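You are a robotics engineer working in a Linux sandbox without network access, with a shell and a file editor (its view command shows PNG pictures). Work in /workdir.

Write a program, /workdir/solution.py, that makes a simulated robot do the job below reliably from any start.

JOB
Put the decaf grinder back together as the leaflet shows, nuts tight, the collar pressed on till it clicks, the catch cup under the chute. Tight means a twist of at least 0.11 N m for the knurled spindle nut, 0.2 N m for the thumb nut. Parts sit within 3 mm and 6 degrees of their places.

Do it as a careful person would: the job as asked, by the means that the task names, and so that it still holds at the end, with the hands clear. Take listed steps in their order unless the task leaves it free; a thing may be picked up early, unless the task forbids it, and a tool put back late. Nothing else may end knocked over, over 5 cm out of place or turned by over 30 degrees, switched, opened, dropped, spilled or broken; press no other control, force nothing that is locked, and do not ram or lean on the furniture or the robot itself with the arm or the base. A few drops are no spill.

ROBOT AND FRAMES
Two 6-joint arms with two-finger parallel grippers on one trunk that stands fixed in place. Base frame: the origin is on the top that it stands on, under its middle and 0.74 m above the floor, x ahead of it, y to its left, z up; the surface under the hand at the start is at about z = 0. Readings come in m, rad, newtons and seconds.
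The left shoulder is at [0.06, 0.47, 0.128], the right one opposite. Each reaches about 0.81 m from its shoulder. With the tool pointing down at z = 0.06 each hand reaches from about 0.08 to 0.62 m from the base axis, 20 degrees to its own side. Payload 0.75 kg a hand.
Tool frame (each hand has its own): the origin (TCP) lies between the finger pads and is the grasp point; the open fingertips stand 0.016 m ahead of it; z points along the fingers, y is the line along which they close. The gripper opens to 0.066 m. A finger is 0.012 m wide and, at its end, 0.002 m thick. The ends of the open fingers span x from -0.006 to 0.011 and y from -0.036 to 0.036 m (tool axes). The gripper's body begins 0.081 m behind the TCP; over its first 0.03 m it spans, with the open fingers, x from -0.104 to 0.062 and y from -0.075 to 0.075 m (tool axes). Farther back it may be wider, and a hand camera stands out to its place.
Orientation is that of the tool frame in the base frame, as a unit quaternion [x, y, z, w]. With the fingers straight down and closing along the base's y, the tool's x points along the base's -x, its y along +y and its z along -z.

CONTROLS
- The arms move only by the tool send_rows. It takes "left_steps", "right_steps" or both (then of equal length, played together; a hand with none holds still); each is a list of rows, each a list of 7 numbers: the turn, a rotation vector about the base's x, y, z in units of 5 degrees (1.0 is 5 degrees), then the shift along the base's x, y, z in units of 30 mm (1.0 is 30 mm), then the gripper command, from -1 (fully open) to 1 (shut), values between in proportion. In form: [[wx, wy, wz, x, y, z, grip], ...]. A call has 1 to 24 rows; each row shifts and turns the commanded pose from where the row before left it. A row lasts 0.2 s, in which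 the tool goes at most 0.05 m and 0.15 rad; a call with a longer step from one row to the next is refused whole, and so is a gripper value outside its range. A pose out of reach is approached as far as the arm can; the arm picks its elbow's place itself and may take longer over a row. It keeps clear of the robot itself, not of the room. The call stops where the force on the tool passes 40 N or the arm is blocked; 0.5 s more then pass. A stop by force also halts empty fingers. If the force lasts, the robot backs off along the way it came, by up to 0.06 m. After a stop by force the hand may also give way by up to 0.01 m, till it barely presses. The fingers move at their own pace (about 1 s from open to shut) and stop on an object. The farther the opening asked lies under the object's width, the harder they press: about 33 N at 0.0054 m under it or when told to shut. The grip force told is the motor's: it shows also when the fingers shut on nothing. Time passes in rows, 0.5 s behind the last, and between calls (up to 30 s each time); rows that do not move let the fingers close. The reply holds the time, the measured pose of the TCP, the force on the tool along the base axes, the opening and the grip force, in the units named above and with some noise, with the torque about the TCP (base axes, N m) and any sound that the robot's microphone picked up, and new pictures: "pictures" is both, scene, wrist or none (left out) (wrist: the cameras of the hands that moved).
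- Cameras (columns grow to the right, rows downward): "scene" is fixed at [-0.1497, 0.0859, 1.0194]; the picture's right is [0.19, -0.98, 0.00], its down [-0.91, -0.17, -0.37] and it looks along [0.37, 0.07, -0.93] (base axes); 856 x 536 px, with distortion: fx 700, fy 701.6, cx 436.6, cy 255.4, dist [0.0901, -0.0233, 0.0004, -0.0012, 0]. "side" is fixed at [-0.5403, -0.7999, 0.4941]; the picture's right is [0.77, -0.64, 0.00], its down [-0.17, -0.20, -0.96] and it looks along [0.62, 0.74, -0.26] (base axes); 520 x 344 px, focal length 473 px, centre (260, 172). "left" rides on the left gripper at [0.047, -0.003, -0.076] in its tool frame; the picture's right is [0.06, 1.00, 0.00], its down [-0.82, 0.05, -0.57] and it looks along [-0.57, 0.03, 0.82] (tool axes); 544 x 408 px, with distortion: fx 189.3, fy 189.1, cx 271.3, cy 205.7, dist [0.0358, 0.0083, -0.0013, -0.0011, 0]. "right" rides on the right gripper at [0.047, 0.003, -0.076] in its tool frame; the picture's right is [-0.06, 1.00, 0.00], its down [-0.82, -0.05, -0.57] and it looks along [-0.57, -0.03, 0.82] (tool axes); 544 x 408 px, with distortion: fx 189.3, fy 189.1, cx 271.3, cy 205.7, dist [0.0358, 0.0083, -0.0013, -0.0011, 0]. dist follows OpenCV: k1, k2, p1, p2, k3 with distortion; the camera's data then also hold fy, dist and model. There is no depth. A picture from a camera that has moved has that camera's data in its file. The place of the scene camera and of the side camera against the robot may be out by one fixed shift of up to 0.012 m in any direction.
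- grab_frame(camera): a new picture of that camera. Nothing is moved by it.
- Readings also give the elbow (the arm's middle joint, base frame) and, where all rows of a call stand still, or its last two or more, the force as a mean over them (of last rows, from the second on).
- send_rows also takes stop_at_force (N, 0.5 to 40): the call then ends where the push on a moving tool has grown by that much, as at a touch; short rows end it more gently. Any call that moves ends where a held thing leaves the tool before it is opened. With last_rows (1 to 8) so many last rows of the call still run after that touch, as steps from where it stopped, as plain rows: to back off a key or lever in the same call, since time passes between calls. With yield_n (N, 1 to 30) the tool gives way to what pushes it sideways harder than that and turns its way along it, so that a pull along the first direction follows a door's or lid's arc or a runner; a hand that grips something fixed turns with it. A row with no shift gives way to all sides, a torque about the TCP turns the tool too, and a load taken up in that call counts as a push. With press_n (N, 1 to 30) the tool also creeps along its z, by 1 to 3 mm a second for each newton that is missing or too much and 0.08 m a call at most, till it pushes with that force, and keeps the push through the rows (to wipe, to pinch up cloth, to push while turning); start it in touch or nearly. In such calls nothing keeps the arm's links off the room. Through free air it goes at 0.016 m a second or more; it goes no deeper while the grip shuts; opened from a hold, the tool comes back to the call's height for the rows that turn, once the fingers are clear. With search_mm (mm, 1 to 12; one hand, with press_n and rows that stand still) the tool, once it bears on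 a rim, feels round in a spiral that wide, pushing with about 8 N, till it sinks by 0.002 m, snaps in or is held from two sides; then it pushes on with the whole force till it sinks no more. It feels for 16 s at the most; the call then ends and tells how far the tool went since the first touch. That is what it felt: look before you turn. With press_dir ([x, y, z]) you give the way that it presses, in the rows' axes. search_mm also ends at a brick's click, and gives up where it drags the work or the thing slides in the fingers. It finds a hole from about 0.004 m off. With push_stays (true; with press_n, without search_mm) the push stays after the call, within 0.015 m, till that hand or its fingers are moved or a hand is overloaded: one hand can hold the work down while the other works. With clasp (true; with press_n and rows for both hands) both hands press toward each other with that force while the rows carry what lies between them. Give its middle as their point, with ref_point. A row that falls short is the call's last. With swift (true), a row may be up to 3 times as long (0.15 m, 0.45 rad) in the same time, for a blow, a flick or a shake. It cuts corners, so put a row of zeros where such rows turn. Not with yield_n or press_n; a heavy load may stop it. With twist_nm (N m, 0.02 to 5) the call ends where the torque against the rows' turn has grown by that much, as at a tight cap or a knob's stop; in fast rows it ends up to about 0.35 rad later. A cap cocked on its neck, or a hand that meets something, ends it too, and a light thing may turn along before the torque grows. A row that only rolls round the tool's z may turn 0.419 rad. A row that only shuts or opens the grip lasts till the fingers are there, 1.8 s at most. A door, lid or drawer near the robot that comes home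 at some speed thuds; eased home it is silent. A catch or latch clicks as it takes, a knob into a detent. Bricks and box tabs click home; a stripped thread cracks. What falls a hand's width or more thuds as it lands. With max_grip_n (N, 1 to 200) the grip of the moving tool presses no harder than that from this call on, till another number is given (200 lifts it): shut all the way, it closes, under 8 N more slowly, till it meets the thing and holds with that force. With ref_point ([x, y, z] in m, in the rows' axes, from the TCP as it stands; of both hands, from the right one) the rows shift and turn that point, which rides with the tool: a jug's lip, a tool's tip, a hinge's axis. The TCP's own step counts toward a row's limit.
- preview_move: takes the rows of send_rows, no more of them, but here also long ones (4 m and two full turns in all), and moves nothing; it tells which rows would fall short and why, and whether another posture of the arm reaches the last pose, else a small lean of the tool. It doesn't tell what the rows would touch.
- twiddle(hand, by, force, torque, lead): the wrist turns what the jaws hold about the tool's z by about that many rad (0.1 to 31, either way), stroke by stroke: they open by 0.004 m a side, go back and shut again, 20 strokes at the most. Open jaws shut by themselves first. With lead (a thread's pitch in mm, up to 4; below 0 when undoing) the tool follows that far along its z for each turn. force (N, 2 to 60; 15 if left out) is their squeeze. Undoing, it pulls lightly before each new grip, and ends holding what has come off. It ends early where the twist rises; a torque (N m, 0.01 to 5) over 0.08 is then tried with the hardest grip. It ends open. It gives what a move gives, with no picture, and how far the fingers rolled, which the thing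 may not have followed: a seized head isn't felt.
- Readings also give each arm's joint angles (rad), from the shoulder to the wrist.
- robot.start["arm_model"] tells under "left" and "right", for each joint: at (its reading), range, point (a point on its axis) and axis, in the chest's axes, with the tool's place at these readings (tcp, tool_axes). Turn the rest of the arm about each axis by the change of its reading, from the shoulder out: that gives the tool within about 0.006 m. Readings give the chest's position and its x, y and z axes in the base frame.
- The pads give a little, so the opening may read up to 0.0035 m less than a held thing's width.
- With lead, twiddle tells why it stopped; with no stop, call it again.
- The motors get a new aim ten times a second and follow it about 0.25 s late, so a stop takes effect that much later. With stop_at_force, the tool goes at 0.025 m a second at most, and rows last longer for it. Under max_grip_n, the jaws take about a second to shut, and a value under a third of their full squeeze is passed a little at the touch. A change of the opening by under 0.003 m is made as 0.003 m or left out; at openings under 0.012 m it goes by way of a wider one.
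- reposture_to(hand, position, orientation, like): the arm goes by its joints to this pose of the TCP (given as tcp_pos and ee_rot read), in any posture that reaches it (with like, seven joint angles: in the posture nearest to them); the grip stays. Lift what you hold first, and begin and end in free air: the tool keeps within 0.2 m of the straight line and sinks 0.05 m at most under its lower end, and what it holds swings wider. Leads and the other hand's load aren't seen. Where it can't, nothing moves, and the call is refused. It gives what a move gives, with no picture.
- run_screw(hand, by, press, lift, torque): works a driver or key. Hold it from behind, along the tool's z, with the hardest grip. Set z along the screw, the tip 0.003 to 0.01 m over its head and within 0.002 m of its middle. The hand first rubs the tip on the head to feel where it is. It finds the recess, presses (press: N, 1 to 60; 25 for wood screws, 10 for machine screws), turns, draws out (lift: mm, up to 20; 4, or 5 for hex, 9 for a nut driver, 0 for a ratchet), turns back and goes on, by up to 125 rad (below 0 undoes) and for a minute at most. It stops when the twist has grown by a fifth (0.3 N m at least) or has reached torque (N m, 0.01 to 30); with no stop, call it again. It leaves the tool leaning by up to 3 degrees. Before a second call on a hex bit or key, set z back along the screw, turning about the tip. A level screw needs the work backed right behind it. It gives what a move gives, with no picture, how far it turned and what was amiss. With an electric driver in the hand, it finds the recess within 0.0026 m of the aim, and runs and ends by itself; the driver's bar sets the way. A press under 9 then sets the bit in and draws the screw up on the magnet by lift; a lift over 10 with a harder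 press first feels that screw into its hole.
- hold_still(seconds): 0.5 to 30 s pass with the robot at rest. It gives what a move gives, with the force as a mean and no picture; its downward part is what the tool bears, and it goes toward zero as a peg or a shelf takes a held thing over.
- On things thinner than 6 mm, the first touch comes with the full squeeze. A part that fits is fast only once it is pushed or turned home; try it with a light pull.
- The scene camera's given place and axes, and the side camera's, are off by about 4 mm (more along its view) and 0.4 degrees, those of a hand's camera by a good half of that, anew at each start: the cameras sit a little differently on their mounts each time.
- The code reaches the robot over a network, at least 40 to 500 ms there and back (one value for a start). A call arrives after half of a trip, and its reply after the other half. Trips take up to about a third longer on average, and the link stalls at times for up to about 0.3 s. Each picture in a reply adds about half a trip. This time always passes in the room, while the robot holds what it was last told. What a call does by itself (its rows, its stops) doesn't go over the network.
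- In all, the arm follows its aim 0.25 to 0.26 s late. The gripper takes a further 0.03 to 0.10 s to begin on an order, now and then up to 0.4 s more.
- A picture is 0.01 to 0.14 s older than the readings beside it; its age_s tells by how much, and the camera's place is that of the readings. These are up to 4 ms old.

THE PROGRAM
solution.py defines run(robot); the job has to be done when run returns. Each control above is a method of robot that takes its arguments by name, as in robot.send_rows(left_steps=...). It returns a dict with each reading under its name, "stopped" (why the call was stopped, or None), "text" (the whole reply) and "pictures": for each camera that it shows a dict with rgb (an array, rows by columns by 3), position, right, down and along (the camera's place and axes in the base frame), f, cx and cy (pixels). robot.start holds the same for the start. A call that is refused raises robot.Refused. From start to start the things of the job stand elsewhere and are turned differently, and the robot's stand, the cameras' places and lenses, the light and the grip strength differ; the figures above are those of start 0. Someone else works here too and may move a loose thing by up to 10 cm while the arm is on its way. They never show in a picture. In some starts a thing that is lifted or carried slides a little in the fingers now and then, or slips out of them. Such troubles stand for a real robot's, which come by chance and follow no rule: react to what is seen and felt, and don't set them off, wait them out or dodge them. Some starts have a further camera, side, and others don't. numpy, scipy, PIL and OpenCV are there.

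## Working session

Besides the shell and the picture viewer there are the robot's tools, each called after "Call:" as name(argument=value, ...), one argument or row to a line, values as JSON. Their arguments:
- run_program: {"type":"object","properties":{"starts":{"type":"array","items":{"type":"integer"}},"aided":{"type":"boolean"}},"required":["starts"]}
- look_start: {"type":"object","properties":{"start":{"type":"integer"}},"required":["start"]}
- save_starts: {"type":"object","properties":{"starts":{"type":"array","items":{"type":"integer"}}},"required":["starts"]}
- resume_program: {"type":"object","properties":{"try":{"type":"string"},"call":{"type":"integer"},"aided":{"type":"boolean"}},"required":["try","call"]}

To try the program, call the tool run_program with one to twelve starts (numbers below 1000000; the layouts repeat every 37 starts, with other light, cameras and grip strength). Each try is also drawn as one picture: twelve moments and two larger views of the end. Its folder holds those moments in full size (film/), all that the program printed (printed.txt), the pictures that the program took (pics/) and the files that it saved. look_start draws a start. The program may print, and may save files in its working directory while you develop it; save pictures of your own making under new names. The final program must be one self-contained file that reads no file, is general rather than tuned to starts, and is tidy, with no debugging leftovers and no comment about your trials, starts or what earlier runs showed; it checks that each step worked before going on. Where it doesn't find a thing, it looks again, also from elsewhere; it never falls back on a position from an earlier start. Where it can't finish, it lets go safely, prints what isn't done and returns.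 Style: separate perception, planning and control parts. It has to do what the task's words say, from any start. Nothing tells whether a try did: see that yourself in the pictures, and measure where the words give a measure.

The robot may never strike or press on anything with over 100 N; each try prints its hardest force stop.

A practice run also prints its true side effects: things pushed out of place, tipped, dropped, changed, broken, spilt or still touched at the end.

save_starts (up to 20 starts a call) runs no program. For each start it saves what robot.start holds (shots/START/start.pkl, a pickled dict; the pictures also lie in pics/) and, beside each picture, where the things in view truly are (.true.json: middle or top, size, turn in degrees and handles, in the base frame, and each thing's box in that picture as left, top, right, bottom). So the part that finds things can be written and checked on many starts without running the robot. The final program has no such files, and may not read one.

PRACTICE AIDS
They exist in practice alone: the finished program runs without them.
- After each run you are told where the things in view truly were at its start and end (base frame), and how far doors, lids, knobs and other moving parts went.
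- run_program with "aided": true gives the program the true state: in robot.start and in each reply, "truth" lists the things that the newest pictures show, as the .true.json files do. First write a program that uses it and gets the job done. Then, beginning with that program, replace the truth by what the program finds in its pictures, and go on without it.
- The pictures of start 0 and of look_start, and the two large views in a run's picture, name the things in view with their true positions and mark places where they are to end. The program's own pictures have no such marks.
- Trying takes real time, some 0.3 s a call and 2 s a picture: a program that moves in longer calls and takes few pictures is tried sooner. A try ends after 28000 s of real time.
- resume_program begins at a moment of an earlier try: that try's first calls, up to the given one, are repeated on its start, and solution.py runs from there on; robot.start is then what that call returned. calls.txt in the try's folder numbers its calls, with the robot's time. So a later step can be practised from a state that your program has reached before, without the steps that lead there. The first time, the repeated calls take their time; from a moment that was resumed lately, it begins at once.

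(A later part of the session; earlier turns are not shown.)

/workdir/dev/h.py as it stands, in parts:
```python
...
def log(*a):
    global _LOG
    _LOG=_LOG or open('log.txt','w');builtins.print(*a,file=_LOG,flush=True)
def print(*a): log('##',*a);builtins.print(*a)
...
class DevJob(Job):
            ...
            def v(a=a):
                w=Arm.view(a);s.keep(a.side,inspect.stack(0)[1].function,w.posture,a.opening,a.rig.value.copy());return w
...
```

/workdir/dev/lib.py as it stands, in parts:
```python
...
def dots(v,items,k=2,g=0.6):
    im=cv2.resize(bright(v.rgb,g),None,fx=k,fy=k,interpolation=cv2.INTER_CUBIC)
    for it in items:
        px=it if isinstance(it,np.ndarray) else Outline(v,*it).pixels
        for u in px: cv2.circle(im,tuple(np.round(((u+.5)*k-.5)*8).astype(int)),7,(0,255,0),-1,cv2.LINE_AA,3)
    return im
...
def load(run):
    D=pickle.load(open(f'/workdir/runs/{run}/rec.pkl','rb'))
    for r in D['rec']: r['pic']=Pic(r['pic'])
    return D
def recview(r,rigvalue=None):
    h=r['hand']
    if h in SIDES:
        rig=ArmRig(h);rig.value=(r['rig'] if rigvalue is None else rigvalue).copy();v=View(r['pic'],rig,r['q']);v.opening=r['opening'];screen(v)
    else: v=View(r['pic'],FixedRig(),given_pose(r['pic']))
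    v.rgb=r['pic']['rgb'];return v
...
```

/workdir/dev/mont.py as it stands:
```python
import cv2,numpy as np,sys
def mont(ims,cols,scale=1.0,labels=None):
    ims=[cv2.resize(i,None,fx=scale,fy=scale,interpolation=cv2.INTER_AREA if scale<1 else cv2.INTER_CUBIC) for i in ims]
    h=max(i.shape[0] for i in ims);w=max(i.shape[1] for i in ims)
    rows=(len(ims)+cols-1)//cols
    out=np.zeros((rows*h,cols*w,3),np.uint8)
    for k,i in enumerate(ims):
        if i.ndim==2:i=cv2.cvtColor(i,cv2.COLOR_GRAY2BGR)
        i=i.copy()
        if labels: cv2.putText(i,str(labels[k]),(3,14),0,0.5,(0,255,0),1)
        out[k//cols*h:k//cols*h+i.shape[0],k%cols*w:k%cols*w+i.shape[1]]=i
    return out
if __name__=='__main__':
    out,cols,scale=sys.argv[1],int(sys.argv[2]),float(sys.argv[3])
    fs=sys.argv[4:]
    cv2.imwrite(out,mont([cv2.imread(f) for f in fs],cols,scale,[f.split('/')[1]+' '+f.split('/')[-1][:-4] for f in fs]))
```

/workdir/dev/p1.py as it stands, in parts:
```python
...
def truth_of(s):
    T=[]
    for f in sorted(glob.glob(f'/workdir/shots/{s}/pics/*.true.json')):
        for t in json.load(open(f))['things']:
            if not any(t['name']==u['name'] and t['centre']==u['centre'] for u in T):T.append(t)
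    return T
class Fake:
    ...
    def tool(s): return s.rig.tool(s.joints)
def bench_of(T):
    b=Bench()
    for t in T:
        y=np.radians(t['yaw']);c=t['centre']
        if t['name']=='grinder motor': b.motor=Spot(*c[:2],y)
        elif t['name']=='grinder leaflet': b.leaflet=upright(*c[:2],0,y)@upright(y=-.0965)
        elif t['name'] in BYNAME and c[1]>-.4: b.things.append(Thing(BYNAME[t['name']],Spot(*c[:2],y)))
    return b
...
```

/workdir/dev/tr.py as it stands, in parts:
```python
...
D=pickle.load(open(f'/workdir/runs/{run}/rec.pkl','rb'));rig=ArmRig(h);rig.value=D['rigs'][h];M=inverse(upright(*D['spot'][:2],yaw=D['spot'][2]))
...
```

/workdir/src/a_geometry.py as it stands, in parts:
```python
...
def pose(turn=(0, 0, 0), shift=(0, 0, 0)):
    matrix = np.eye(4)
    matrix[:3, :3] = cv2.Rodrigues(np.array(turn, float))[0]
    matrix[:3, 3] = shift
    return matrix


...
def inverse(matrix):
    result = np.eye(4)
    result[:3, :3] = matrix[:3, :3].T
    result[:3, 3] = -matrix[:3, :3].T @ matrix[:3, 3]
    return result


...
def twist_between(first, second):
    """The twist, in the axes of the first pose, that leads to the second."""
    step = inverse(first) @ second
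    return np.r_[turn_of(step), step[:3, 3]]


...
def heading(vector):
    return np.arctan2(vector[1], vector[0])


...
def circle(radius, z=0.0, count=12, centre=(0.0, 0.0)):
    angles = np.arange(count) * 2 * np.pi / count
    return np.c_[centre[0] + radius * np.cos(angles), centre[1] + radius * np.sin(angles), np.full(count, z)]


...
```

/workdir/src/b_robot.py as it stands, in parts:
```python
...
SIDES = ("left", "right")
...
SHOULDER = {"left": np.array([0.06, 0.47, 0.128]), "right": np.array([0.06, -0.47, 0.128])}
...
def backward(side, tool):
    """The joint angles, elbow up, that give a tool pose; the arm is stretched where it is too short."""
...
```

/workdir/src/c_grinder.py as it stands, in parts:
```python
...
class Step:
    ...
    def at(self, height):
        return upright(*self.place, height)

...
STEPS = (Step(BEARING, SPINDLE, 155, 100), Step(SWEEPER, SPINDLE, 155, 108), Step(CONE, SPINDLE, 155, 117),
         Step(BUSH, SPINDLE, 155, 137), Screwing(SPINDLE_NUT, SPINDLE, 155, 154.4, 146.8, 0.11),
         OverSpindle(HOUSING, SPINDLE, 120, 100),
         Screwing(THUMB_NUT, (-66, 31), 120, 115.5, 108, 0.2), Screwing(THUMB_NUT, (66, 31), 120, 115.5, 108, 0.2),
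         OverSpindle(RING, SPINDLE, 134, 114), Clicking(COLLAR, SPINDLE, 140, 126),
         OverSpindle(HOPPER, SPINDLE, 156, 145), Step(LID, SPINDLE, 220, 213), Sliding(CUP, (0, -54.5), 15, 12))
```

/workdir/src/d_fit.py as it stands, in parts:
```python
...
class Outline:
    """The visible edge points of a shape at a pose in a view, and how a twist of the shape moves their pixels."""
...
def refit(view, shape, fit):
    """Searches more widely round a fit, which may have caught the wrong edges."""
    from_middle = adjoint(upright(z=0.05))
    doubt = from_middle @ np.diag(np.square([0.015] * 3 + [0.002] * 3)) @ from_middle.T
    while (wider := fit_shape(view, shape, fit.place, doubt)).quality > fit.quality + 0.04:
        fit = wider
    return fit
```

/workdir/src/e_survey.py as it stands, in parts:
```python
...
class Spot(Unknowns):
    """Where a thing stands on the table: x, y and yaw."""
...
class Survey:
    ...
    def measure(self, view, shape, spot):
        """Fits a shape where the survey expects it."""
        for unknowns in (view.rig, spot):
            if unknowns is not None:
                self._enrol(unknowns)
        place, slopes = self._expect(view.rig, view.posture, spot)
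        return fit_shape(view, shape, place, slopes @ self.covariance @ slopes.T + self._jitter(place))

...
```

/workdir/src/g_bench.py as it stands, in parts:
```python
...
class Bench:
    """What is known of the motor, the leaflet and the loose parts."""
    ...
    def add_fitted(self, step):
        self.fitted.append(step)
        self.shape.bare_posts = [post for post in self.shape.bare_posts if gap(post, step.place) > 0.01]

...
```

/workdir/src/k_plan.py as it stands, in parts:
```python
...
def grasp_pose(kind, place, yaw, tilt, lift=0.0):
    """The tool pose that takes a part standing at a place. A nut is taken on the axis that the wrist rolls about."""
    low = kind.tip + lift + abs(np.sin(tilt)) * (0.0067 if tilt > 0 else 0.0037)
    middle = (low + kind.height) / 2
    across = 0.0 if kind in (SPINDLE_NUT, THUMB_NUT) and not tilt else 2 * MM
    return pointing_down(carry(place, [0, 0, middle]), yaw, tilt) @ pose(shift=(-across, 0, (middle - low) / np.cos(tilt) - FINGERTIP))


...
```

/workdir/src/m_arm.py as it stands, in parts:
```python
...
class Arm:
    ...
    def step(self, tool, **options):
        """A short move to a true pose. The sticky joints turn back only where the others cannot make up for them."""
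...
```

```bash
cd /workdir && grep -H -B3 "SLIP" runs/03[01]_start*/log.txt | grep -v "Trying again" | cut -c6-230 | sed 's/the held thing left the tool; the commanded pose is now the measured one//g'; echo; grep -H -B3 -A2 "SLID" runs/031_start*/log.txt | cut -c6-200 | grep -v motor
```

```text
031_start10/log.txt-  94 plan left cost 1.6 yaw -0.05 tilt 0.2 lift 0.0 None at [ 239.23  238.35 1521.63] [[0.235, 0.237, 0.005]]
031_start10/log.txt-   call 103 {'stopped in row 12 (left hand)': ''} stopped in row 12 (left hand): the held thing left the tool; the commanded pose is 
031_start10/log.txt:   SLIP [{'name': 'sweeper', 'centre': [0.34, 0.125, 0.105], 'size': [0.035, 0.034, 0.009], 'yaw': -120.0, 'tilt': 180, 'foot_top_z': [0.1, 0.109], 'call': 105}]

031_start17/log.txt-  222 plan left cost 1.3 yaw 1.05 tilt 0.0 lift 0.0 None at [301.08 350.54   0.  ] [[0.297, 0.353, 0.01]]
031_start17/log.txt-   call 231 {'stopped in row 6 (left hand)': ''} stopped in row 6 (left hand): the held thing left the tool; the commanded pose is no
031_start17/log.txt:   SLIP [{'name': 'cone burr', 'centre': [0.293, 0.355, 0.01], 'size': [0.035, 0.033, 0.02], 'yaw': -62.0, 'tilt': 0, 'foot_top_z': [0.0, 0.02], 'call': 233}]

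031_start27/log.txt-  133 plan left cost 1.0 yaw -1.05 tilt 0.0 lift 0.0 None at [182.74 284.75   0.  ] [[0.179, 0.284, 0.01]]
031_start27/log.txt-   call 143 {'stopped in row 6 (left hand)': ''} stopped in row 6 (left hand): the held thing left the tool; the commanded pose is no
031_start27/log.txt:   SLIP [{'name': 'cone burr', 'centre': [0.18, 0.282, 0.01], 'size': [0.035, 0.033, 0.02], 'yaw': -11.0, 'tilt': 0, 'foot_top_z': [0.0, 0.02], 'call': 145}]

031_start36/log.txt-  355 plan left cost 4.0 yaw -1.83 tilt 0.2 lift 0.0 [0.15 0.04] at [334.05 244.2   -0.  ] [[0.334, 0.241, 0.007], [0.398, -0.209, 0.007]]
031_start36/log.txt-   call 362 {'stopped in row 6 (left hand)': ''} stopped in row 6 (left hand): the held thing left the tool; the commanded pose is no
031_start36/log.txt:   SLIP [{'name': 'thumb nut', 'centre': [0.333, 0.244, 0.007], 'size': [0.026, 0.025, 0.014], 'yaw': 24.0, 'tilt': 0, 'foot_top_z': [0.0, 0.014], 'call': 364}, {'name': 'thumb nut', 'centre': [0.398, -0.2

031_start11/log.txt-  768 fitted [ 0.7  0.4 -0.6] q 0.69 TRUE [0.316, 0.18] local [ 0.4 31. ] z [0.126, 0.156] tilt 0 yaw 110.0 (age 0)
031_start11/log.txt-== bean hopper call 768 real 1735s
031_start11/log.txt-  771 plan left cost 0.8 yaw -0.52 tilt -0.2 lift 0.0 None at [120.39  21.28  -0.  ] [[0.122, 0.024, 0.038]]
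031_start11/log.txt:  780 load q 0.17 0.87 px 13.3 [ 11.  27. -19.  -2.   1. -17.] 0.0555 SLID TRUE [0.315, 0.181] local [ 1.7 30.4] z [0.167, 0.245] tilt 2 yaw -76.0 (age 0)
031_start11/log.txt-## Trying again: the bean hopper has slid in the fingers.
031_start11/log.txt:  783 load q 0.12 0.83 px 13.3 [  8.  28. -29.  -2.   0. -17.] 0.0555 SLID TRUE [0.097, 0.133] local [190.1 150.1] z [0.026, 0.101] tilt 0 yaw -69.0 (age 0)
031_start11/log.txt-  800 plan left cost 0.1 yaw -1.31 tilt 0.0 lift 0.0 None at [  95.8   130.67 -267.16] [[0.097, 0.134, 0.038]]
031_start11/log.txt-  810 load q 0.77 0.77 px 0.9 [-2.  0. -0.  0. -1. -1.] 0.0558  

031_start11/log.txt-  897 load q 0.80 0.82 px 2.8 [ -9.  -4. -16.  -1.  -2.   2.] 0.0499  TRUE [0.345, 0.261] local [  0.9 -55. ] z [0.014, 0.072] tilt 1 yaw 58.0 (age 0)
031_start11/log.txt:  899 load q 0.70 0.83 px 2.9 [  8. -15. -19.  -0.  -1.   2.] 0.0499 SLID TRUE [0.346, 0.26] local [ -0.4 -54.4] z [0.014, 0.073] tilt 0 yaw 58.0 (age 0)
031_start11/log.txt-## Trying again: the catch cup has slid in the fingers.
031_start11/log.txt-## Stopped: the left arm finds no free route

031_start12/log.txt-  127 lower False foot 150.3 goal 100.0 F [ 2.3  0.3 21. ]
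031_start12/log.txt-  137 lower False foot 150.3 goal 100.0 F [ 3.7 -1.8 18.9]
031_start12/log.txt:  140 load q 0.28 1.00 px 3.6 [-142.  528.   -0.   -3.   -1.   -0.] 0.0199 SLID TRUE [0.303, 0.277] local [-2.3 30.5] z [0.157, 0.179] tilt 32 yaw -177.0 (age 0)
031_start12/log.txt-## Trying again: the brass bearing has slid in the fingers.
031_start12/log.txt-  143 load q 0.27 0.38 px 3.5 [ 21. -76.   0.  -3.  -1.   2.] 0.0199  TRUE [0.373, 0.455] local [165.8 -60.7] z [0.025, 0.033] tilt 0 yaw 82.0 (age 0)

031_start17/log.txt-  371 lower False foot 153.3 goal 137.0 F [ 0.2  2.1 10.1]
031_start17/log.txt-  390 lower False foot 148.2 goal 137.0 F [-2.1  4.3 13.5]
031_start17/log.txt-  409 lower False foot 149.0 goal 137.0 F [-5.8  7.3 18.1]
031_start17/log.txt:  412 load q 0.35 1.00 px 3.3 [-214.  221.   -7.   -1.   -1.    0.] 0.0166 SLID TRUE [0.324, 0.178] local [-1.9 33. ] z [0.161, 0.177] tilt 18 yaw 146.0 (age 0)
031_start17/log.txt-## Trying again: the red bush has slid in the fingers.
031_start17/log.txt-## Stopped: there is no place to set the red bush down

031_start27/log.txt-  836 fitted [ 0.2 -0.2 -0.5] q 0.82 TRUE [0.342, 0.187] local [-0.2 30.3] z [0.213, 0.241] tilt 0 yaw 158.0 (age 0)
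031_start27/log.txt-== catch cup call 836 real 1409s
031_start27/log.txt-  839 plan left cost 5.9 yaw -2.62 tilt -0.3 lift 0.012 None at [404.2   21.94  -0.  ] [[0.403, 0.022, 0.029]]
031_start27/log.txt:  850 load q 0.70 0.81 px 3.5 [ 23.   4. -66.  -2.   0.   2.] 0.0507 SLID TRUE [0.458, 0.175] local [  4.  -86.3] z [0.114, 0.172] tilt 0 yaw -88.0 (age 0)
031_start27/log.txt-## Trying again: the catch cup has slid in the fingers.
031_start27/log.txt-## Stopped: the left arm finds no free route

031_start7/log.txt-  58 load q 0.70 0.81 px 0.5 [ 1. 19.  0. -2. -0.  2.] 0.0199  
031_start7/log.txt-  65 lower False foot 151.9 goal 100.0 F [ 5.  -4.8 16.2]
031_start7/log.txt:  68 load q 0.51 1.00 px 3.7 [  2. 416.   1.  -1.  -0.   0.] 0.0199 SLID TRUE [0.385, 0.125] local [-0.5 29. ] z [0.159, 0.175] tilt 24 yaw 134.0 (age 0)
031_start7/log.txt-## Trying again: the brass bearing has slid in the fingers.
031_start7/log.txt:  71 load q 0.38 0.80 px 3.7 [  3. 410.   1.  -1.  -0.   0.] 0.0199 SLID TRUE [0.452, 0.414] local [289.6 -33. ] z [0.025, 0.034] tilt 1 yaw 150.0 (age 0)
031_start7/log.txt-  88 plan left cost 1.1 yaw -0.26 tilt 0.0 lift 0.0 None at [ 455.57  415.22 -513.57] [[0.453, 0.415, 0.004]]
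031_start7/log.txt-  98 load q 0.85 0.87 px 0.6 [ 0.  3.  0. -1. -0.  1.] 0.0206  

031_start9/log.txt-  197 load q 0.72 0.72 px 1.9 [ 4.  7.  0.  1. -0.  0.] 0.033  
031_start9/log.txt-  210 lower False foot 154.7 goal 117.0 F [ 3.8 -3.4 18.2]
031_start9/log.txt:  213 load q 0.26 0.94 px 8.1 [127. 212.   2.   0.  -0.   0.] 0.0327 SLID TRUE [0.318, 0.158] local [ 1.8 30.4] z [0.16, 0.189] tilt 14 yaw 131.0 (age 0)
031_start9/log.txt-## Trying again: the cone burr has slid in the fingers.
031_start9/log.txt:  216 load q 0.33 1.00 px 8.3 [140. 237.   1.   0.  -0.  -0.] 0.0327 SLID TRUE [0.303, 0.299] local [-27.8 169. ] z [0.026, 0.047] tilt 2 yaw 136.0 (age 0)
031_start9/log.txt-  231 plan left cost 1.3 yaw 1.05 tilt 0.0 lift 0.0 None at [ 306.26  294.62 -251.27] [[0.303, 0.301, 0.01]]
031_start9/log.txt-  241 load q 0.86 0.86 px 0.4 [-5.  2.  0. -0. -1.  0.] 0.0327  
```

```bash
cd /workdir && cat dev/tr.py dev/show.py; python3 dev/tr.py 031_start10 95 105 | cut -c1-250
```

```text
from lib import *
run=sys.argv[1];a,b=map(int,sys.argv[2:4]);h=sys.argv[4] if len(sys.argv)>4 else 'left'
D=pickle.load(open(f'/workdir/runs/{run}/rec.pkl','rb'));rig=ArmRig(h);rig.value=D['rigs'][h];M=inverse(upright(*D['spot'][:2],yaw=D['spot'][2]))
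for n,k,kw,r in D['trace']:
    if a<=n<=b and h+'_tcp_pos' in r:
        q=backward(h,pose(Rotation.from_quat(r[h+'_ee_rot']).as_rotvec(),r[h+'_tcp_pos']));T=M@rig.tool(q)
        rows=np.array(kw.get(h+'_steps',[[0]*7]))
        print(n,k,len(rows),'cmd',rows[:,3:6].sum(0)*30,'local',T[:3,3]*1000,'axis',(T[:2,2]*1000).round(),'F',r[h+'_wrist_force'],'open',r[h+'_opening'],r['stopped'] or '')
from lib import *
import re
run,pat=sys.argv[1:3];size=int(sys.argv[3]) if len(sys.argv)>3 else 130;px=int(sys.argv[4]) if len(sys.argv)>4 else 300
D=load(run)['rec'];ims=[];L=[]
for i,r in enumerate(D):
    if re.search(pat,r['tag']): ims.append(zoom(bright(r['pic']['rgb'],.6),272,165 if size<400 else 204,size,px)[0]);L.append(f"{i} {r['tag']}")
cv2.imwrite('/workdir/dev/v/a.png',mont(ims,max(1,1600//px),1,L))
95 send_rows 5 cmd [  3.79   2.48 -20.17] local [ 99.52 144.63  35.81] axis [ -22. -194.] F [0.3, -1.4, 5.8] open 0.0509 
97 send_rows 3 cmd [-1.06 -1.73 -3.77] local [ 97.81 145.45  32.11] axis [ -31. -197.] F [0.2, -0.2, 5.1] open 0.0509 
98 send_rows 4 cmd [ 2.77  1.1  -9.51] local [ 97.7  143.81  23.44] axis [ -29. -192.] F [1.1, -2.9, 5.8] open 0.0509 
99 send_rows 2 cmd [-0.85 -0.47 -3.  ] local [ 97.78 143.92  20.12] axis [ -29. -192.] F [1.4, -1.1, 5.9] open 0.0509 
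100 send_rows 2 cmd [ 0.08  0.12 -1.53] local [ 98.46 143.07  18.3 ] axis [ -24. -197.] F [0.1, 0.3, 4.4] open 0.0509 
101 send_rows 1 cmd [0. 0. 0.] local [ 98.78 143.24  18.  ] axis [ -24. -196.] F [-0.9, 0.5, 10.0] open 0.0329 
102 send_rows 6 cmd [-0.53 -5.63 41.46] local [ 99.29 146.61  48.35] axis [ -19. -200.] F [0.4, 0.1, -8.2] open 0.0329 
103 send_rows 12 cmd [128.27 -82.86 147.31] local [  0.14  30.35 197.61] axis [-140. -132.] F [1.2, -1.8, 1.1] open 0.0 stopped in row 12 (left hand): the held thing left the tool; the commanded pose is now the measured one
104 reposture_to 1 cmd [0 0 0] local [  0.35  30.43 197.61] axis [-140. -132.] F [2.2, -1.8, 1.2] open 0.0 
```

```bash
cd /workdir && cat dev/lib.py dev/dlib.py dev/p1.py | cut -c1-220
```

```text
"""dev: loads the source parts into one namespace + helpers"""
import glob,pickle,json,time,sys
sys.path.insert(0,'/workdir/dev')
for f in sorted(glob.glob('/workdir/src/[a-y]_*.py')): exec(compile(open(f).read(),f,'exec'))
from mont import mont
from geo import bright,zoom,things
np.set_printoptions(precision=2,suppress=True,linewidth=200)
BYNAME={k.name:k for k in KINDS}
def given(c):
    T=np.eye(4);R=np.array([c['right'],c['down'],c['along']],float).T;u,_,v=np.linalg.svd(R);T[:3,:3]=u@v;T[:3,3]=c['position'];return T
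def oldview(r,rig):
    h=r['hand'];T=given(r['pic'])@inverse(camera_mount(h));T[:3,3]=r['read'][h+'_tcp_pos']
    v=View(r['pic'],rig,backward(h,T));v.opening=r['read'][h+'_opening'];v.rgb=r['pic']['rgb'];return v
def screen(v): v.screens=[(FINGER_SOLID,inverse(v.rig.mount())@f) for f in finger_poses(v.opening)]
def dots(v,items,k=2,g=0.6):
    im=cv2.resize(bright(v.rgb,g),None,fx=k,fy=k,interpolation=cv2.INTER_CUBIC)
    for it in items:
        px=it if isinstance(it,np.ndarray) else Outline(v,*it).pixels
        for u in px: cv2.circle(im,tuple(np.round(((u+.5)*k-.5)*8).astype(int)),7,(0,255,0),-1,cv2.LINE_AA,3)
    return im
class Pic(dict):
    def __missing__(s,k):
        if k!='rgb': raise KeyError(k)
        return cv2.imdecode(s['jpg'],1)
def load(run):
    D=pickle.load(open(f'/workdir/runs/{run}/rec.pkl','rb'))
    for r in D['rec']: r['pic']=Pic(r['pic'])
    return D
def recview(r,rigvalue=None):
    h=r['hand']
    if h in SIDES:
        rig=ArmRig(h);rig.value=(r['rig'] if rigvalue is None else rigvalue).copy();v=View(r['pic'],rig,r['q']);v.opening=r['opening'];screen(v)
    else: v=View(r['pic'],FixedRig(),given_pose(r['pic']))
    v.rgb=r['pic']['rgb'];return v
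def truepose(r,name,k=0):
    t=r['truth'][name][k];return upright(*t['centre'][:2],t['foot_top_z'][0],np.radians(t['yaw']))
from lib import *
RUNS=['028_start4','028_start9','028_start11','028_start15','028_start32','029_start16','029_start7','029_start12']
def setup(run,pick=lambda r:True):
    D=load(run);rec=[r for r in D['rec'] if 'panel' not in r['tag']];T={}
    for r in rec: T.update({k:v for k,v in r['truth'].items() if len(v)>=len(T.get(k,[]))})
    b=Bench();b.motor=Spot(*D['spot'])
    if 'grinder leaflet' in T:
        t=T['grinder leaflet'][0];b.leaflet=upright(*t['centre'][:2],0,np.radians(t['yaw']))@upright(y=-.0965)
    views=[]
    for r in rec:
        if pick(r):
            v=recview(r,D['rigs'].get(r['hand']));v.rec=r;views.append(v)
    return b,views,T
from lib import *
def truth_of(s):
    T=[]
    for f in sorted(glob.glob(f'/workdir/shots/{s}/pics/*.true.json')):
        for t in json.load(open(f))['things']:
            if not any(t['name']==u['name'] and t['centre']==u['centre'] for u in T):T.append(t)
    return T
class Fake:
    def __init__(s,side): s.side=side;s.rig=ArmRig(side);s.opening=.066;s.park()
    def park(s):
        a=.0 if s.side=='left' else .6;s.joints=s.rig.joints(pointing_down(SHOULDER[s.side]*[1,1,0]+[.2*np.cos(a),.2*np.sin(a),.27],a))
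    @property
    def tool(s): return s.rig.tool(s.joints)
def bench_of(T):
    b=Bench()
    for t in T:
        y=np.radians(t['yaw']);c=t['centre']
        if t['name']=='grinder motor': b.motor=Spot(*c[:2],y)
        elif t['name']=='grinder leaflet': b.leaflet=upright(*c[:2],0,y)@upright(y=-.0965)
        elif t['name'] in BYNAME and c[1]>-.4: b.things.append(Thing(BYNAME[t['name']],Spot(*c[:2],y)))
    return b
if __name__=='__main__':
  for s in (map(int,sys.argv[1:]) if sys.argv[1:] else range(37)):
    T=truth_of(s);b=bench_of(T);arms={h:Fake(h) for h in SIDES};P=Planner(b,arms);out=[];t0=time.time()
    for st in STEPS:
        c=[t for t in b.things if t.kind is st.kind]
        if not c: out.append('?');b.fitted.append(st);continue
        th=c[0];txt=''
        for k in range(2):
            pl=P.plans(st,th)
            if not pl: txt+=f'NONE({st.kind.name}{th.spot.value[:2]})';break
            p=pl[0];txt+=f"{p.arm.side[0]}{p.cost:.0f}"+(f"t{p.tilt*10:.0f}" if p.tilt else '')+('^' if p.lift else '')
            if p.relay is None:break
            txt+='>';th.spot=Spot(*p.relay[:2,3],th.spot.value[2])
        out.append(txt);b.things.remove(th);b.fitted.append(st)
    print(s,b.motor.value[:2],round(np.degrees(b.motor.value[2])),' '.join(out),f'{time.time()-t0:.0f}s',flush=True)
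```

```bash
cd /workdir && grep -A14 "== knobbed" runs/031_start16/log.txt | cut -c1-250; echo; grep -A40 "== thumb" runs/031_start15/log.txt | cut -c1-200;  echo; grep -A12 "== thumb" runs/031_start35/log.txt | cut -c1-200 | tail -13; tail -22 runs/031_start13/log.txt | cut -c1-200
```

```text
== knobbed lid call 744 real 1407s
  749 plan right cost 4.1 yaw 2.62 tilt -0.2 lift 0.0 [ 0.08 -0.09] at [ 536.48 -114.28    0.  ] [[0.533, -0.117, 0.014]]
  751 sight q 0.55 [ 536.41 -114.13   -0.  ] [[0.533, -0.117, 0.014]]
  759 load q 0.78 0.78 px 0.4 [-1.  7. 18. -0.  0. -0.] 0.0203  
## Trying again: no hand can get at the knobbed lid.
  809 stock cup 0.48/5 lid 0.44/3 2 of 2
## Trying again: no hand can get at the knobbed lid.
  849 stock cup 0.50/5 lid 0.42/3 2 of 2
## Trying again: no hand can get at the knobbed lid.
  890 stock lid 0.45/3 cup 0.41/5 2 of 2
## Trying again: no hand can get at the knobbed lid.
  931 stock cup 0.45/5 lid 0.43/3 2 of 2
## Trying again: no hand can get at the knobbed lid.
  971 stock cup 0.50/5 lid 0.43/3 2 of 2
## Trying again: no hand can get at the knobbed lid.

== thumb nut call 452 real 622s
  455 plan left cost 11.2 yaw -1.57 tilt 0.12 lift 0.0 None at [ 99.56 117.84  -0.  ] [[0.103, 0.116, 0.007], [0.449, -0.158, 0.007]]
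  465 load q 0.77 0.79 px 0.8 [-61.  -2. -10.  -0.  -1.  -1.] 0.0245  
  465 motor q 0.95 share 0.37 moved [-1.7  0.  -0.2  0.1]
  467 load q 0.71 0.75 px 0.8 [-30.  -2. -11.  -0.  -0.  -0.] 0.0245  
  467 motor q 0.99 share 0.34 moved [-0.1  0.2  0.2  0.1]
  484 lower True foot 115.8 goal 115.5 F [ 10.4 -16.    9.7]
   488 engage True turned 1.7 arc [ 0.43 -2.37] 20s
  491 motor q 0.62 share 0.57 moved [59.2  0.6 -7.9  0.2]
   496 stroke 4.5 twist -0.25 False 28s
  507 motor q 0.75 share 0.42 moved [-73.8   2.4  10.3   0.5]
   514 stroke 7.3 twist -0.02 False 23s
  524 motor q 0.85 share 0.67 moved [37.2  0.1 -4.8  0.5]
   531 stroke 10.1 twist -0.10 False 25s
  534 motor q 0.44 share 0.57 moved [0. 0. 0. 0.]
   541 stroke 12.9 twist -0.10 False 15s
   550 stroke 15.7 twist -0.09 False 24s
   559 stroke 18.5 twist -0.07 False 17s
  562 motor q 0.71 share 0.62 moved [-32.4   0.2   5.1   0.4]
   569 stroke 21.3 twist -0.03 False 23s
   578 stroke 24.1 twist -0.06 False 23s
  588 motor q 0.86 share 0.64 moved [25.5  2.  -4.2 -0.3]
   595 stroke 26.9 twist -0.02 False 17s
  598 motor q 0.81 share 0.56 moved [-34.8  -0.7   5.3   0.4]
   605 stroke 29.7 twist -0.06 False 27s
   614 stroke 32.5 twist -0.01 False 27s
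  624 motor q 0.68 share 0.54 moved [15.7 -0.7 -0.6  0. ]
  632 motor q 0.68 share 0.54 moved [28.6  0.2  0.2  0.2]
## Stopped: the fingers do not find the thumb nut on its post
## fitted 6
## calls 639 real 1220s

== thumb nut call 639 real 1157s
  643 plan right cost 12.8 yaw 0.52 tilt 0.0 lift 0.0 [0.22 0.01] at [ 516.58 -214.16   -0.  ] [[0.52, -0.217, 0.007], [0.419, 0.164, 0.115]]
  656 load q 0.62 0.63 px 2.2 [-13.  25.   0.   0.   1.   1.] 0.0237  TRUE [0.217, 0.01] local [  94.8 -165.8] z [0.024, 0.038] tilt 1 yaw 107.0 (age 0)
  669 plan left cost 10.9 yaw -1.31 tilt 0.12 lift 0.0 None at [ 217.2    11.94 1311.91] [[0.219, 0.009, 0.007], [0.419, 0.164, 0.115]]
  679 load q 0.68 0.86 px 0.2 [ 14. -24.   4.   0.   0.   0.] 0.024  
  679 motor q 1.00 share 0.18 moved [ 5.   0.4 -0.7  0.2]
  681 load q 0.66 0.78 px 1.0 [-52.  90.  -1.  -1.  -0.   0.] 0.024  
  681 motor q 1.00 share 0.17 moved [-0.  -0.3  0.8  0.3]
  692 lower False foot 121.6 goal 115.5 F [ 6.3 -7.9  2. ]
  695 load q 0.69 0.81 px 0.9 [-14.  17. -21.   1.   1.   1.] 0.024  
  695 motor q 1.00 share 0.14 moved [0. 0. 0. 0.]
  708 lower False foot 119.0 goal 115.5 F [ 15.1 -20.9   5.5]
  717 lower False foot 120.0 goal 115.5 F [ 13.5 -19.7   7.5]
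  676 motor q 0.71 share 0.32 moved [-20.5   0.7  -1.9  -0. ]
  684 motor q 0.66 share 0.39 moved [34.1 -1.9  6.   0.2]
   691 stroke 12.8 twist -0.07 False 24s
   700 stroke 15.4 twist -0.08 False 16s
   705 stroke 18.0 twist -0.09 False 18s
  708 motor q 0.69 share 0.39 moved [-29.1   1.8  -5.6  -0.1]
   713 stroke 20.6 twist -0.07 False 24s
   717 stroke 23.2 twist -0.01 False 25s
  727 motor q 0.71 share 0.43 moved [-3.3  0.2 -1.  -0.3]
  735 motor q 0.70 share 0.41 moved [18.  -4.3  0.4 -0.1]
   742 stroke 25.8 twist 0.01 False 27s
  745 motor q 0.72 share 0.34 moved [-15.5   2.6  -1.6  -0. ]
   750 stroke 28.4 twist 0.01 False 25s
   754 stroke 31.0 twist -0.06 False 24s
   763 stroke 33.6 twist -0.02 False 20s
  766 motor q 0.77 share 0.40 moved [ 1.5 -0.3 -0.1 -0. ]
   774 stroke 36.2 twist -0.12 False 28s
  784 motor q 0.91 share 0.42 moved [-4.9 -0.5 -0.1 -0.1]
  792 motor q 0.91 share 0.38 moved [ 1.4 -0.9 -1.  -0.4]
## Stopped: the fingers do not find the thumb nut on its post
## fitted 7
## calls 798 real 1612s
```

```bash
cd /workdir/dev && cat > s8.py <<'E'
from lib import *
run=sys.argv[1];a,b=map(int,sys.argv[2:4]);D=load(run)
for i,r in enumerate(D['rec']):
    if a<=r['call']<=b and r['hand'] in SIDES:
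        t=r['truth']['grinder motor'][0];v=recview(r);T=v.rig.tool(r['q'])
        print(i,r['call'],r['tag'],'true',t['centre'][:2],t['yaw'],'age',r['call']-t['call'],'est',r['motor'][:2]*1000,round(np.degrees(r['motor'][2]),1),'q',r['q'])
E
python3 s8.py 031_start15 460 640; python3 tr.py 031_start15 478 532 | cut -c1-150
```

```text
61 465 look_at_load thumb nut true [0.392, 0.074] 108.0 age 0 est [387.41  77.78] 108.9 q [ 1.    0.77  0.6  -0.07  1.63  0.24]
62 467 look_at_load thumb nut true [0.392, 0.074] 108.0 age 0 est [387.72  77.79] 108.8 q [ 0.99  0.75  0.71 -0.07  1.56  0.24]
63 491 <lambda> thumb nut true [0.392, 0.074] 108.0 age 0 est [387.47  77.82] 108.8 q [ 1.03  0.9   0.46 -0.16  1.75  1.36]
64 507 <lambda> thumb nut true [0.39, 0.075] 107.0 age 0 est [390.62  81.03] 112.1 q [ 1.01  0.96  0.37 -0.16  1.8   1.35]
65 524 <lambda> thumb nut true [0.39, 0.075] 107.0 age 0 est [385.81  78.92] 107.9 q [ 1.03  0.94  0.3  -0.16  1.83  1.36]
66 534 <lambda> thumb nut true [0.39, 0.075] 107.0 age 0 est [387.9   80.55] 109.8 q [ 1.02  0.87  0.52 -0.15  1.72  1.36]
67 562 <lambda> thumb nut true [0.39, 0.076] 107.0 age 0 est [387.9   80.55] 109.8 q [ 1.02  0.93  0.41 -0.15  1.8   1.35]
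68 588 <lambda> thumb nut true [0.39, 0.076] 107.0 age 0 est [385.57  78.84] 108.0 q [ 1.03  0.97  0.27 -0.16  1.86  1.35]
69 598 <lambda> thumb nut true [0.389, 0.076] 107.0 age 0 est [386.91  82.22] 109.4 q [ 1.02  0.89  0.49 -0.15  1.75  1.36]
70 624 <lambda> thumb nut true [0.389, 0.076] 107.0 age 0 est [384.9   79.56] 107.5 q [ 1.03  1.03  0.25 -0.16  1.9   1.36]
71 632 <lambda> thumb nut true [0.389, 0.076] 107.0 age 0 est [384.6   79.18] 108.3 q [ 1.03  1.01  0.29 -0.16  1.87  1.36]
478 send_rows 1 cmd [ 0.01 -0.03 -1.84] local [-69.79  27.73 138.29] axis [-105.  -63.] F [12.0, -18.5, 4.9] open 0.0245 
479 send_rows 1 cmd [ 0.01 -0.03 -1.84] local [-69.7   27.69 138.27] axis [-109.  -64.] F [12.0, -16.8, 7.3] open 0.0245 
480 send_rows 1 cmd [ 0.01 -0.03 -1.84] local [-69.7   27.69 138.26] axis [-112.  -65.] F [11.5, -17.7, 9.1] open 0.0245 
481 send_rows 1 cmd [ 0.01 -0.03 -1.84] local [-69.81  27.72 138.05] axis [-114.  -65.] F [10.6, -17.1, 8.3] open 0.0245 
482 send_rows 1 cmd [ 0.01 -0.03 -1.84] local [-70.32  27.79 137.14] axis [-116.  -66.] F [9.0, -15.3, 5.5] open 0.0242 
483 send_rows 1 cmd [ 0.01 -0.03 -1.84] local [-69.82  27.83 134.75] axis [-114.  -65.] F [9.1, -12.5, 4.9] open 0.0239 
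484 send_rows 1 cmd [ 0.01 -0.03 -1.84] local [-69.83  27.83 134.74] axis [-119.  -64.] F [10.4, -16.0, 9.7] open 0.0239 
485 send_rows 15 cmd [ 0.5   0.23 -9.43] local [-69.41  29.22 134.71] axis [-52. 119.] F [-14.7, 17.8, -6.0] open 0.0239 
486 reposture_to 1 cmd [0 0 0] local [-69.5   29.25 134.61] axis [-52. 119.] F [11.1, -14.2, 9.5] open 0.0239 
487 send_rows 5 cmd [0. 0. 0.] local [-69.49  29.24 134.71] axis [-50. 117.] F [11.9, -15.2, 9.3] open 0.0239 
488 reposture_to 1 cmd [0 0 0] local [-69.49  29.24 134.71] axis [-50. 117.] F [10.2, -14.6, 8.3] open 0.0239 
489 send_rows 1 cmd [0. 0. 0.] local [-70.83  28.65 136.95] axis [-58. 111.] F [-2.7, 3.2, -2.3] open 0.035 
490 send_rows 24 cmd [ 0.54  2.1  -7.87] local [-68.44  27.29 137.24] axis [  11. -126.] F [-11.5, 19.5, -5.6] open 0.035 
492 send_rows 5 cmd [10.15  1.49 -6.79] local [-69.77  19.23 130.87] axis [   3. -125.] F [-11.4, 17.2, -4.0] open 0.035 
493 send_rows 3 cmd [-0.94  1.74  0.82] local [-68.52  19.77 124.56] axis [  16. -117.] F [-9.1, 11.3, -4.2] open 0.035 
494 send_rows 2 cmd [0.17 0.08 0.68] local [-68.49  19.11 128.52] axis [  10. -118.] F [-10.9, 16.6, -5.8] open 0.035 
495 send_rows 1 cmd [0. 0. 0.] local [-68.34  19.37 131.33] axis [  10. -116.] F [-11.0, 18.6, -0.1] open 0.0242 
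496 send_rows 24 cmd [-1.1   0.01  3.31] local [-70.27  40.49 131.2 ] axis [-37. 128.] F [-6.2, -6.1, 11.6] open 0.0232 
497 send_rows 1 cmd [0. 0. 0.] local [-68.65  23.88 136.  ] axis [-51. 108.] F [-15.7, 19.0, -5.6] open 0.0357 
498 send_rows 24 cmd [ 2.38 -0.55  5.58] local [-68.85  17.2  141.55] axis [  -2. -118.] F [-9.4, 15.0, -3.3] open 0.035 
499 send_rows 3 cmd [-0.58 -4.49 10.82] local [-72.43  17.79 148.26] axis [ -25. -127.] F [-7.3, 11.6, -4.4] open 0.035 
500 send_rows 5 cmd [-2.    2.29 -7.41] local [-70.83  19.14 145.21] axis [ -13. -125.] F [1.8, -0.4, 3.9] open 0.0347 
501 send_rows 4 cmd [ 4.09 -0.8   6.36] local [-72.99  18.62 147.28] axis [ -23. -127.] F [3.4, -6.9, 3.9] open 0.035 
502 send_rows 4 cmd [ -2.09   3.75 -11.03] local [-68.65  18.52 136.72] axis [  14. -117.] F [4.4, -7.2, 2.7] open 0.035 
503 send_rows 2 cmd [-1.84 -2.51 -0.97] local [-69.34  19.2  130.57] axis [  22. -116.] F [6.6, -10.1, 1.8] open 0.035 
504 send_rows 1 cmd [0. 0. 0.] local [-65.43  14.46 131.02] axis [  38. -120.] F [-0.6, 5.0, 0.2] open 0.0192 
505 send_rows 1 cmd [0. 0. 0.] local [-69.1   19.54 131.16] axis [  26. -121.] F [1.6, -2.7, 0.3] open 0.0353 
506 send_rows 1 cmd [ 0.16  1.45 -3.62] local [-68.51  19.67 125.51] axis [  36. -118.] F [4.0, -7.6, 1.6] open 0.0353 
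508 send_rows 6 cmd [-12.2   -2.34  -3.44] local [-66.84  30.69 126.31] axis [  56. -109.] F [6.4, -8.5, 3.2] open 0.0353 
509 send_rows 2 cmd [2.29 1.6  0.71] local [-66.27  30.49 127.3 ] axis [  54. -109.] F [-1.8, 3.4, -0.8] open 0.0353 
510 send_rows 2 cmd [ 0.26 -0.1  -0.18] local [-65.86  30.25 125.1 ] axis [  58. -109.] F [1.0, 1.1, -1.0] open 0.0353 
511 send_rows 3 cmd [ 0.22 -0.17  0.42] local [-66.58  29.85 128.67] axis [  52. -110.] F [4.6, -8.5, 2.0] open 0.0353 
512 send_rows 2 cmd [ 0.02 -0.07  1.15] local [-66.12  29.93 123.32] axis [  59. -105.] F [0.9, -0.3, -1.4] open 0.0353 
513 send_rows 1 cmd [0. 0. 0.] local [-67.17  29.73 133.16] axis [  45. -107.] F [-8.0, 12.6, -0.3] open 0.0248 
514 send_rows 24 cmd [-1.41 -0.15  3.27] local [-66.67  31.88 132.44] axis [-79.  81.] F [-13.4, 17.1, -5.9] open 0.0248 
515 send_rows 1 cmd [0. 0. 0.] local [-65.94  31.09 135.52] axis [-79.  82.] F [3.2, -3.7, 3.3] open 0.0347 
516 send_rows 24 cmd [0.95 0.38 2.48] local [-66.2   30.83 141.23] axis [  38. -106.] F [-6.8, 8.3, -1.3] open 0.0347 
517 send_rows 4 cmd [ 5.96 -7.42 21.02] local [-72.96  28.76 142.21] axis [   3. -115.] F [0.1, -2.1, 2.5] open 0.0366 
518 send_rows 5 cmd [-5.07  2.83 -2.77] local [-70.48  28.6  149.44] axis [  -0. -121.] F [-4.6, 7.7, -3.1] open 0.0347 
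519 send_rows 4 cmd [ 1.39 -2.8  11.57] local [-74.11  28.15 160.96] axis [ -37. -129.] F [-1.6, 3.6, -1.2] open 0.0347 
520 send_rows 6 cmd [ -2.76   4.28 -12.48] local [-68.83  30.01 153.74] axis [   2. -119.] F [-4.9, 6.4, -1.4] open 0.0347 
521 send_rows 4 cmd [ 4.49 -1.97  7.38] local [-73.21  27.72 158.32] axis [ -31. -126.] F [1.9, -4.2, 0.9] open 0.0347 
522 send_rows 1 cmd [0. 0. 0.] local [-73.05  27.57 158.02] axis [ -29. -127.] F [2.1, -5.3, 2.4] open 0.0347 
523 send_rows 2 cmd [-0.95  1.43 20.85] local [-72.68  27.63 160.89] axis [ -36. -127.] F [0.8, -2.8, -3.8] open 0.0347 
525 send_rows 6 cmd [  1.01   6.61 -25.53] local [-65.75  25.28 145.47] axis [  17. -113.] F [8.7, -15.0, 3.0] open 0.0347 
526 send_rows 4 cmd [  1.24  -0.53 -12.49] local [-66.06  24.58 135.81] axis [  27. -115.] F [5.1, -9.0, 1.8] open 0.0347 
527 send_rows 3 cmd [-2.13 -1.11 11.37] local [-66.2   24.41 137.97] axis [  18. -117.] F [12.5, -20.6, 3.2] open 0.0347 
528 send_rows 3 cmd [-0.45 -0.62 -4.78] local [-66.42  25.76 133.68] axis [  20. -120.] F [14.0, -22.0, 4.4] open 0.0347 
529 send_rows 3 cmd [ 2.14  1.46 -1.32] local [-66.53  25.48 133.08] axis [  20. -120.] F [12.2, -22.4, 3.9] open 0.0347 
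530 send_rows 1 cmd [0. 0. 0.] local [-66.21  25.48 133.28] axis [  20. -120.] F [8.5, -15.5, 0.3] open 0.0239 
531 send_rows 24 cmd [  0.84  -1.02 -18.61] local [-68.39  35.32 132.63] axis [-53. 116.] F [-17.2, 16.2, -1.2] open 0.0236 
532 send_rows 1 cmd [0. 0. 0.] local [-67.25  25.74 129.8 ] axis [-55. 106.] F [3.8, -5.8, 3.7] open 0.0347 
```

```bash
cd /workdir/dev && cat > s9.py <<'E'
from lib import *
run=sys.argv[1];D=load(run);ims=[]
for i in map(int,sys.argv[2:]):
    r=D['rec'][i];v=recview(r);b=Bench();b.motor=Spot(*r['motor'],.002,.015)
    for st in STEPS[:r['fitted']]: b.add_fitted(st)
    v.rig.guess=v.rig.value.copy();v.rig.spread=v.rig.spread*.05
    place=inverse(v.camera)@b.motor.pose()
    v.screens+=[(solid, place @ step.at(step.seat)) for step in b.fitted for solid in step.kind.solids]
    f=b.survey.measure(v,b.shape,b.motor);g=refit(v,b.shape,f)
    for x in (f,g): print(i,round(x.quality,2),round(x.share,2),twist_between(place,x.place)*1000)
    im=dots(v,[(b.shape,place)],k=2)
    for u in Outline(v,b.shape,g.place).pixels: cv2.circle(im,tuple(np.round(((u+.5)*2-.5)*8).astype(int)),9,(255,0,0),-1,cv2.LINE_AA,3)
    ims.append(im)
cv2.imwrite('v/a.png',mont(ims,2,1,sys.argv[2:]))
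E
export OMP_NUM_THREADS=1 OPENBLAS_NUM_THREADS=1; python3 s9.py 031_start15 63 67
```

```text
63 0.57 0.57 [-0.44 -0.26 60.32  2.26 -4.02  0.41]
63 0.57 0.57 [-0.44 -0.26 60.32  2.26 -4.02  0.41]
67 0.73 0.62 [ -0.38  -1.45 -32.9   -0.65   3.03   0.56]
67 0.73 0.62 [ -0.38  -1.45 -32.9   -0.65   3.03   0.56]
```

View /workdir/dev/v/a.png

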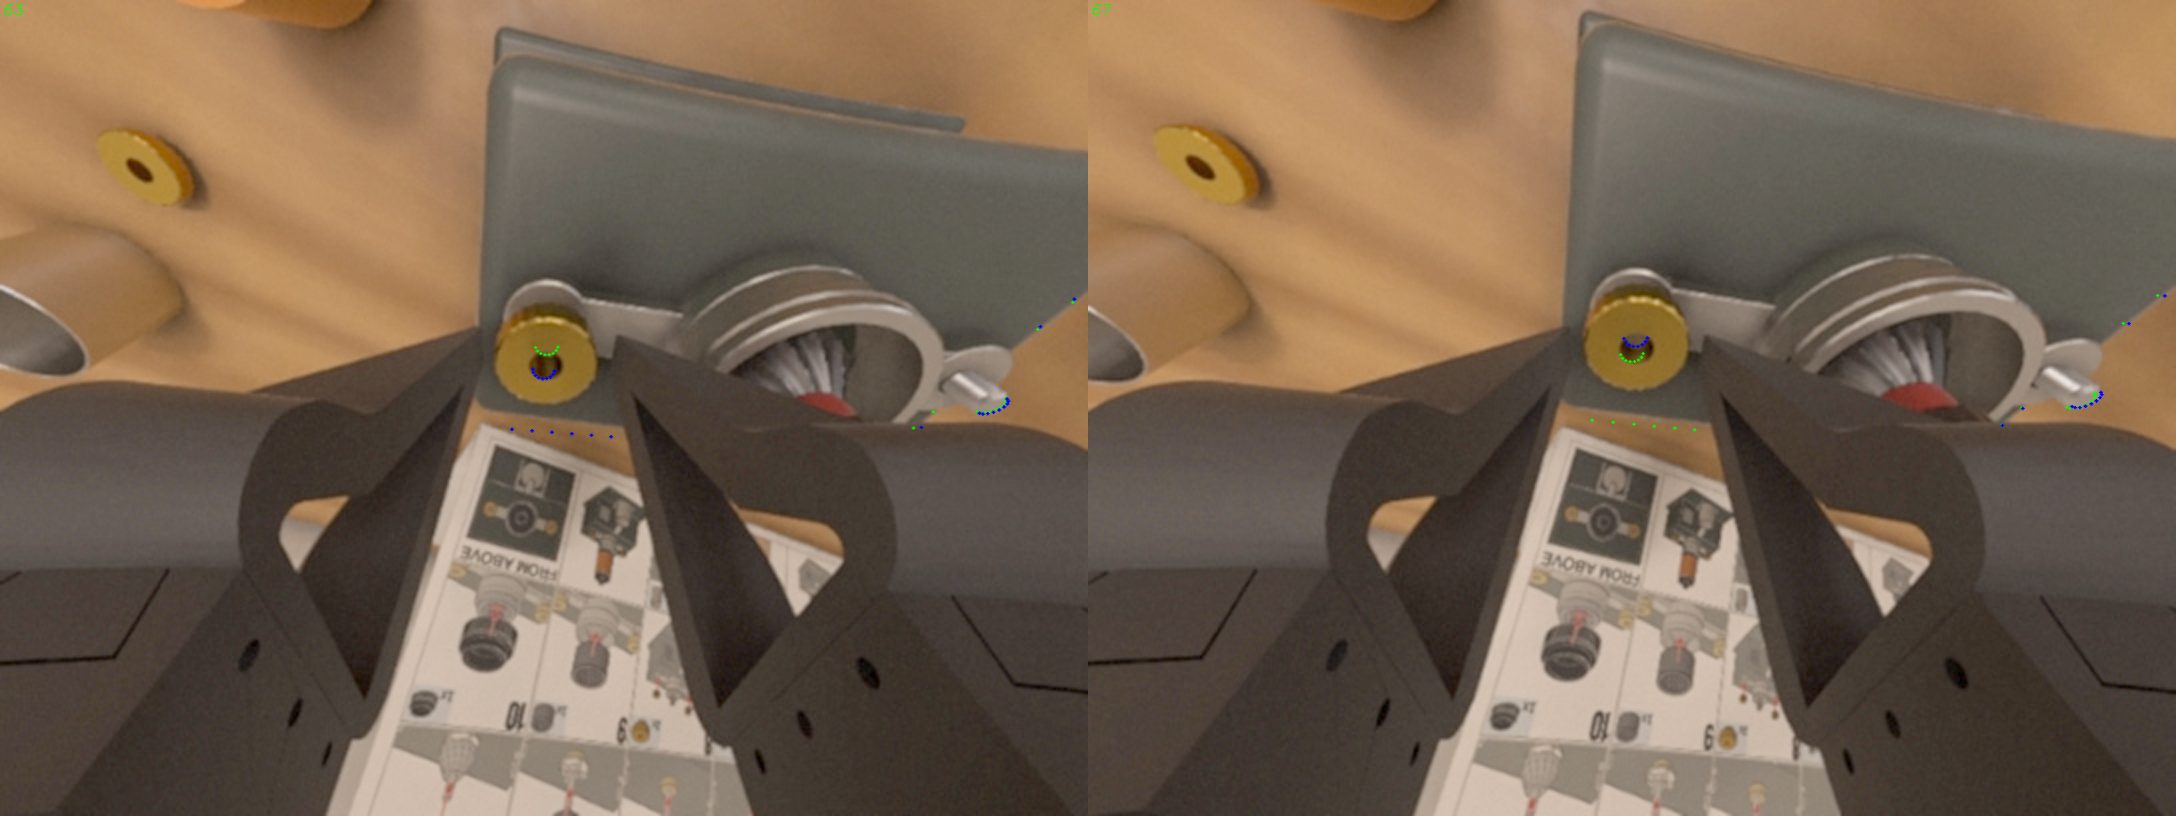

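```bash
cd /workdir/dev && cat > st.py <<'E'
import re,sys,glob,collections
C=collections.OrderedDict()
for f in sorted(sum([glob.glob(f'/workdir/runs/{p}_start*/log.txt') for p in sys.argv[1:]],[])):
    s=f.split('start')[1].split('/')[0]
    for blk in open(f).read().split('== ')[1:]:
        name=blk.split(' call')[0];L=re.findall(r'lower (True|False)',blk)
        if L: C.setdefault(name,[]).append((s,L.count('False'),blk.count('SLID')))
for k,v in C.items(): print(f'{k:20s}',len(v),' '.join(f'{s}:{n}'+'S'*sl for s,n,sl in v if n or sl))
E
python3 st.py 030 031; cat > p4.py <<'E'
from p1 import *
for s in range(37):
    b=bench_of(truth_of(s));o=[]
    for st in (STEPS[4],STEPS[6],STEPS[7]):
        p=b.motor.pose()@st.at(st.seat+st.LIFT);a=heading(p[:3,3]-SHOULDER['left'])
        o.append(backward('left',grasp_pose(st.kind,p,a,0))[2])
    if min(o)<.9: print(s,np.array(o),end='; ')
E
python3 p4.py
```

```text
brass bearing        20 10:1 12:3S 13:4 15:7 27:1 36:1 7:6SS 9:1
sweeper              18 1:1 2:2 11:2 35:1 36:1 7:2
cone burr            18 4:1 6:1 13:1 15:1 35:2 9:1SS
red bush             18 0:1 3:1 4:1 6:1 11:7 13:4 15:1 16:1 17:6S 35:5 7:1
knurled spindle nut  17 1:1 5:1 15:1
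burr housing         17 5:1 35:1
thumb nut            33 1:1 2:1 11:2 11:1 35:3 9:1
ring burr            14 3:1 5:1 6:3 16:1 36:1
grind collar         14 6:1
bean hopper          14 0:0S 6:12SS 11:0SS 9:1
knobbed lid          13 
13 [0.82 1.28 0.2 ]; 15 [0.99 0.38 1.47]; 35 [0.88 1.3  0.48]; 
```

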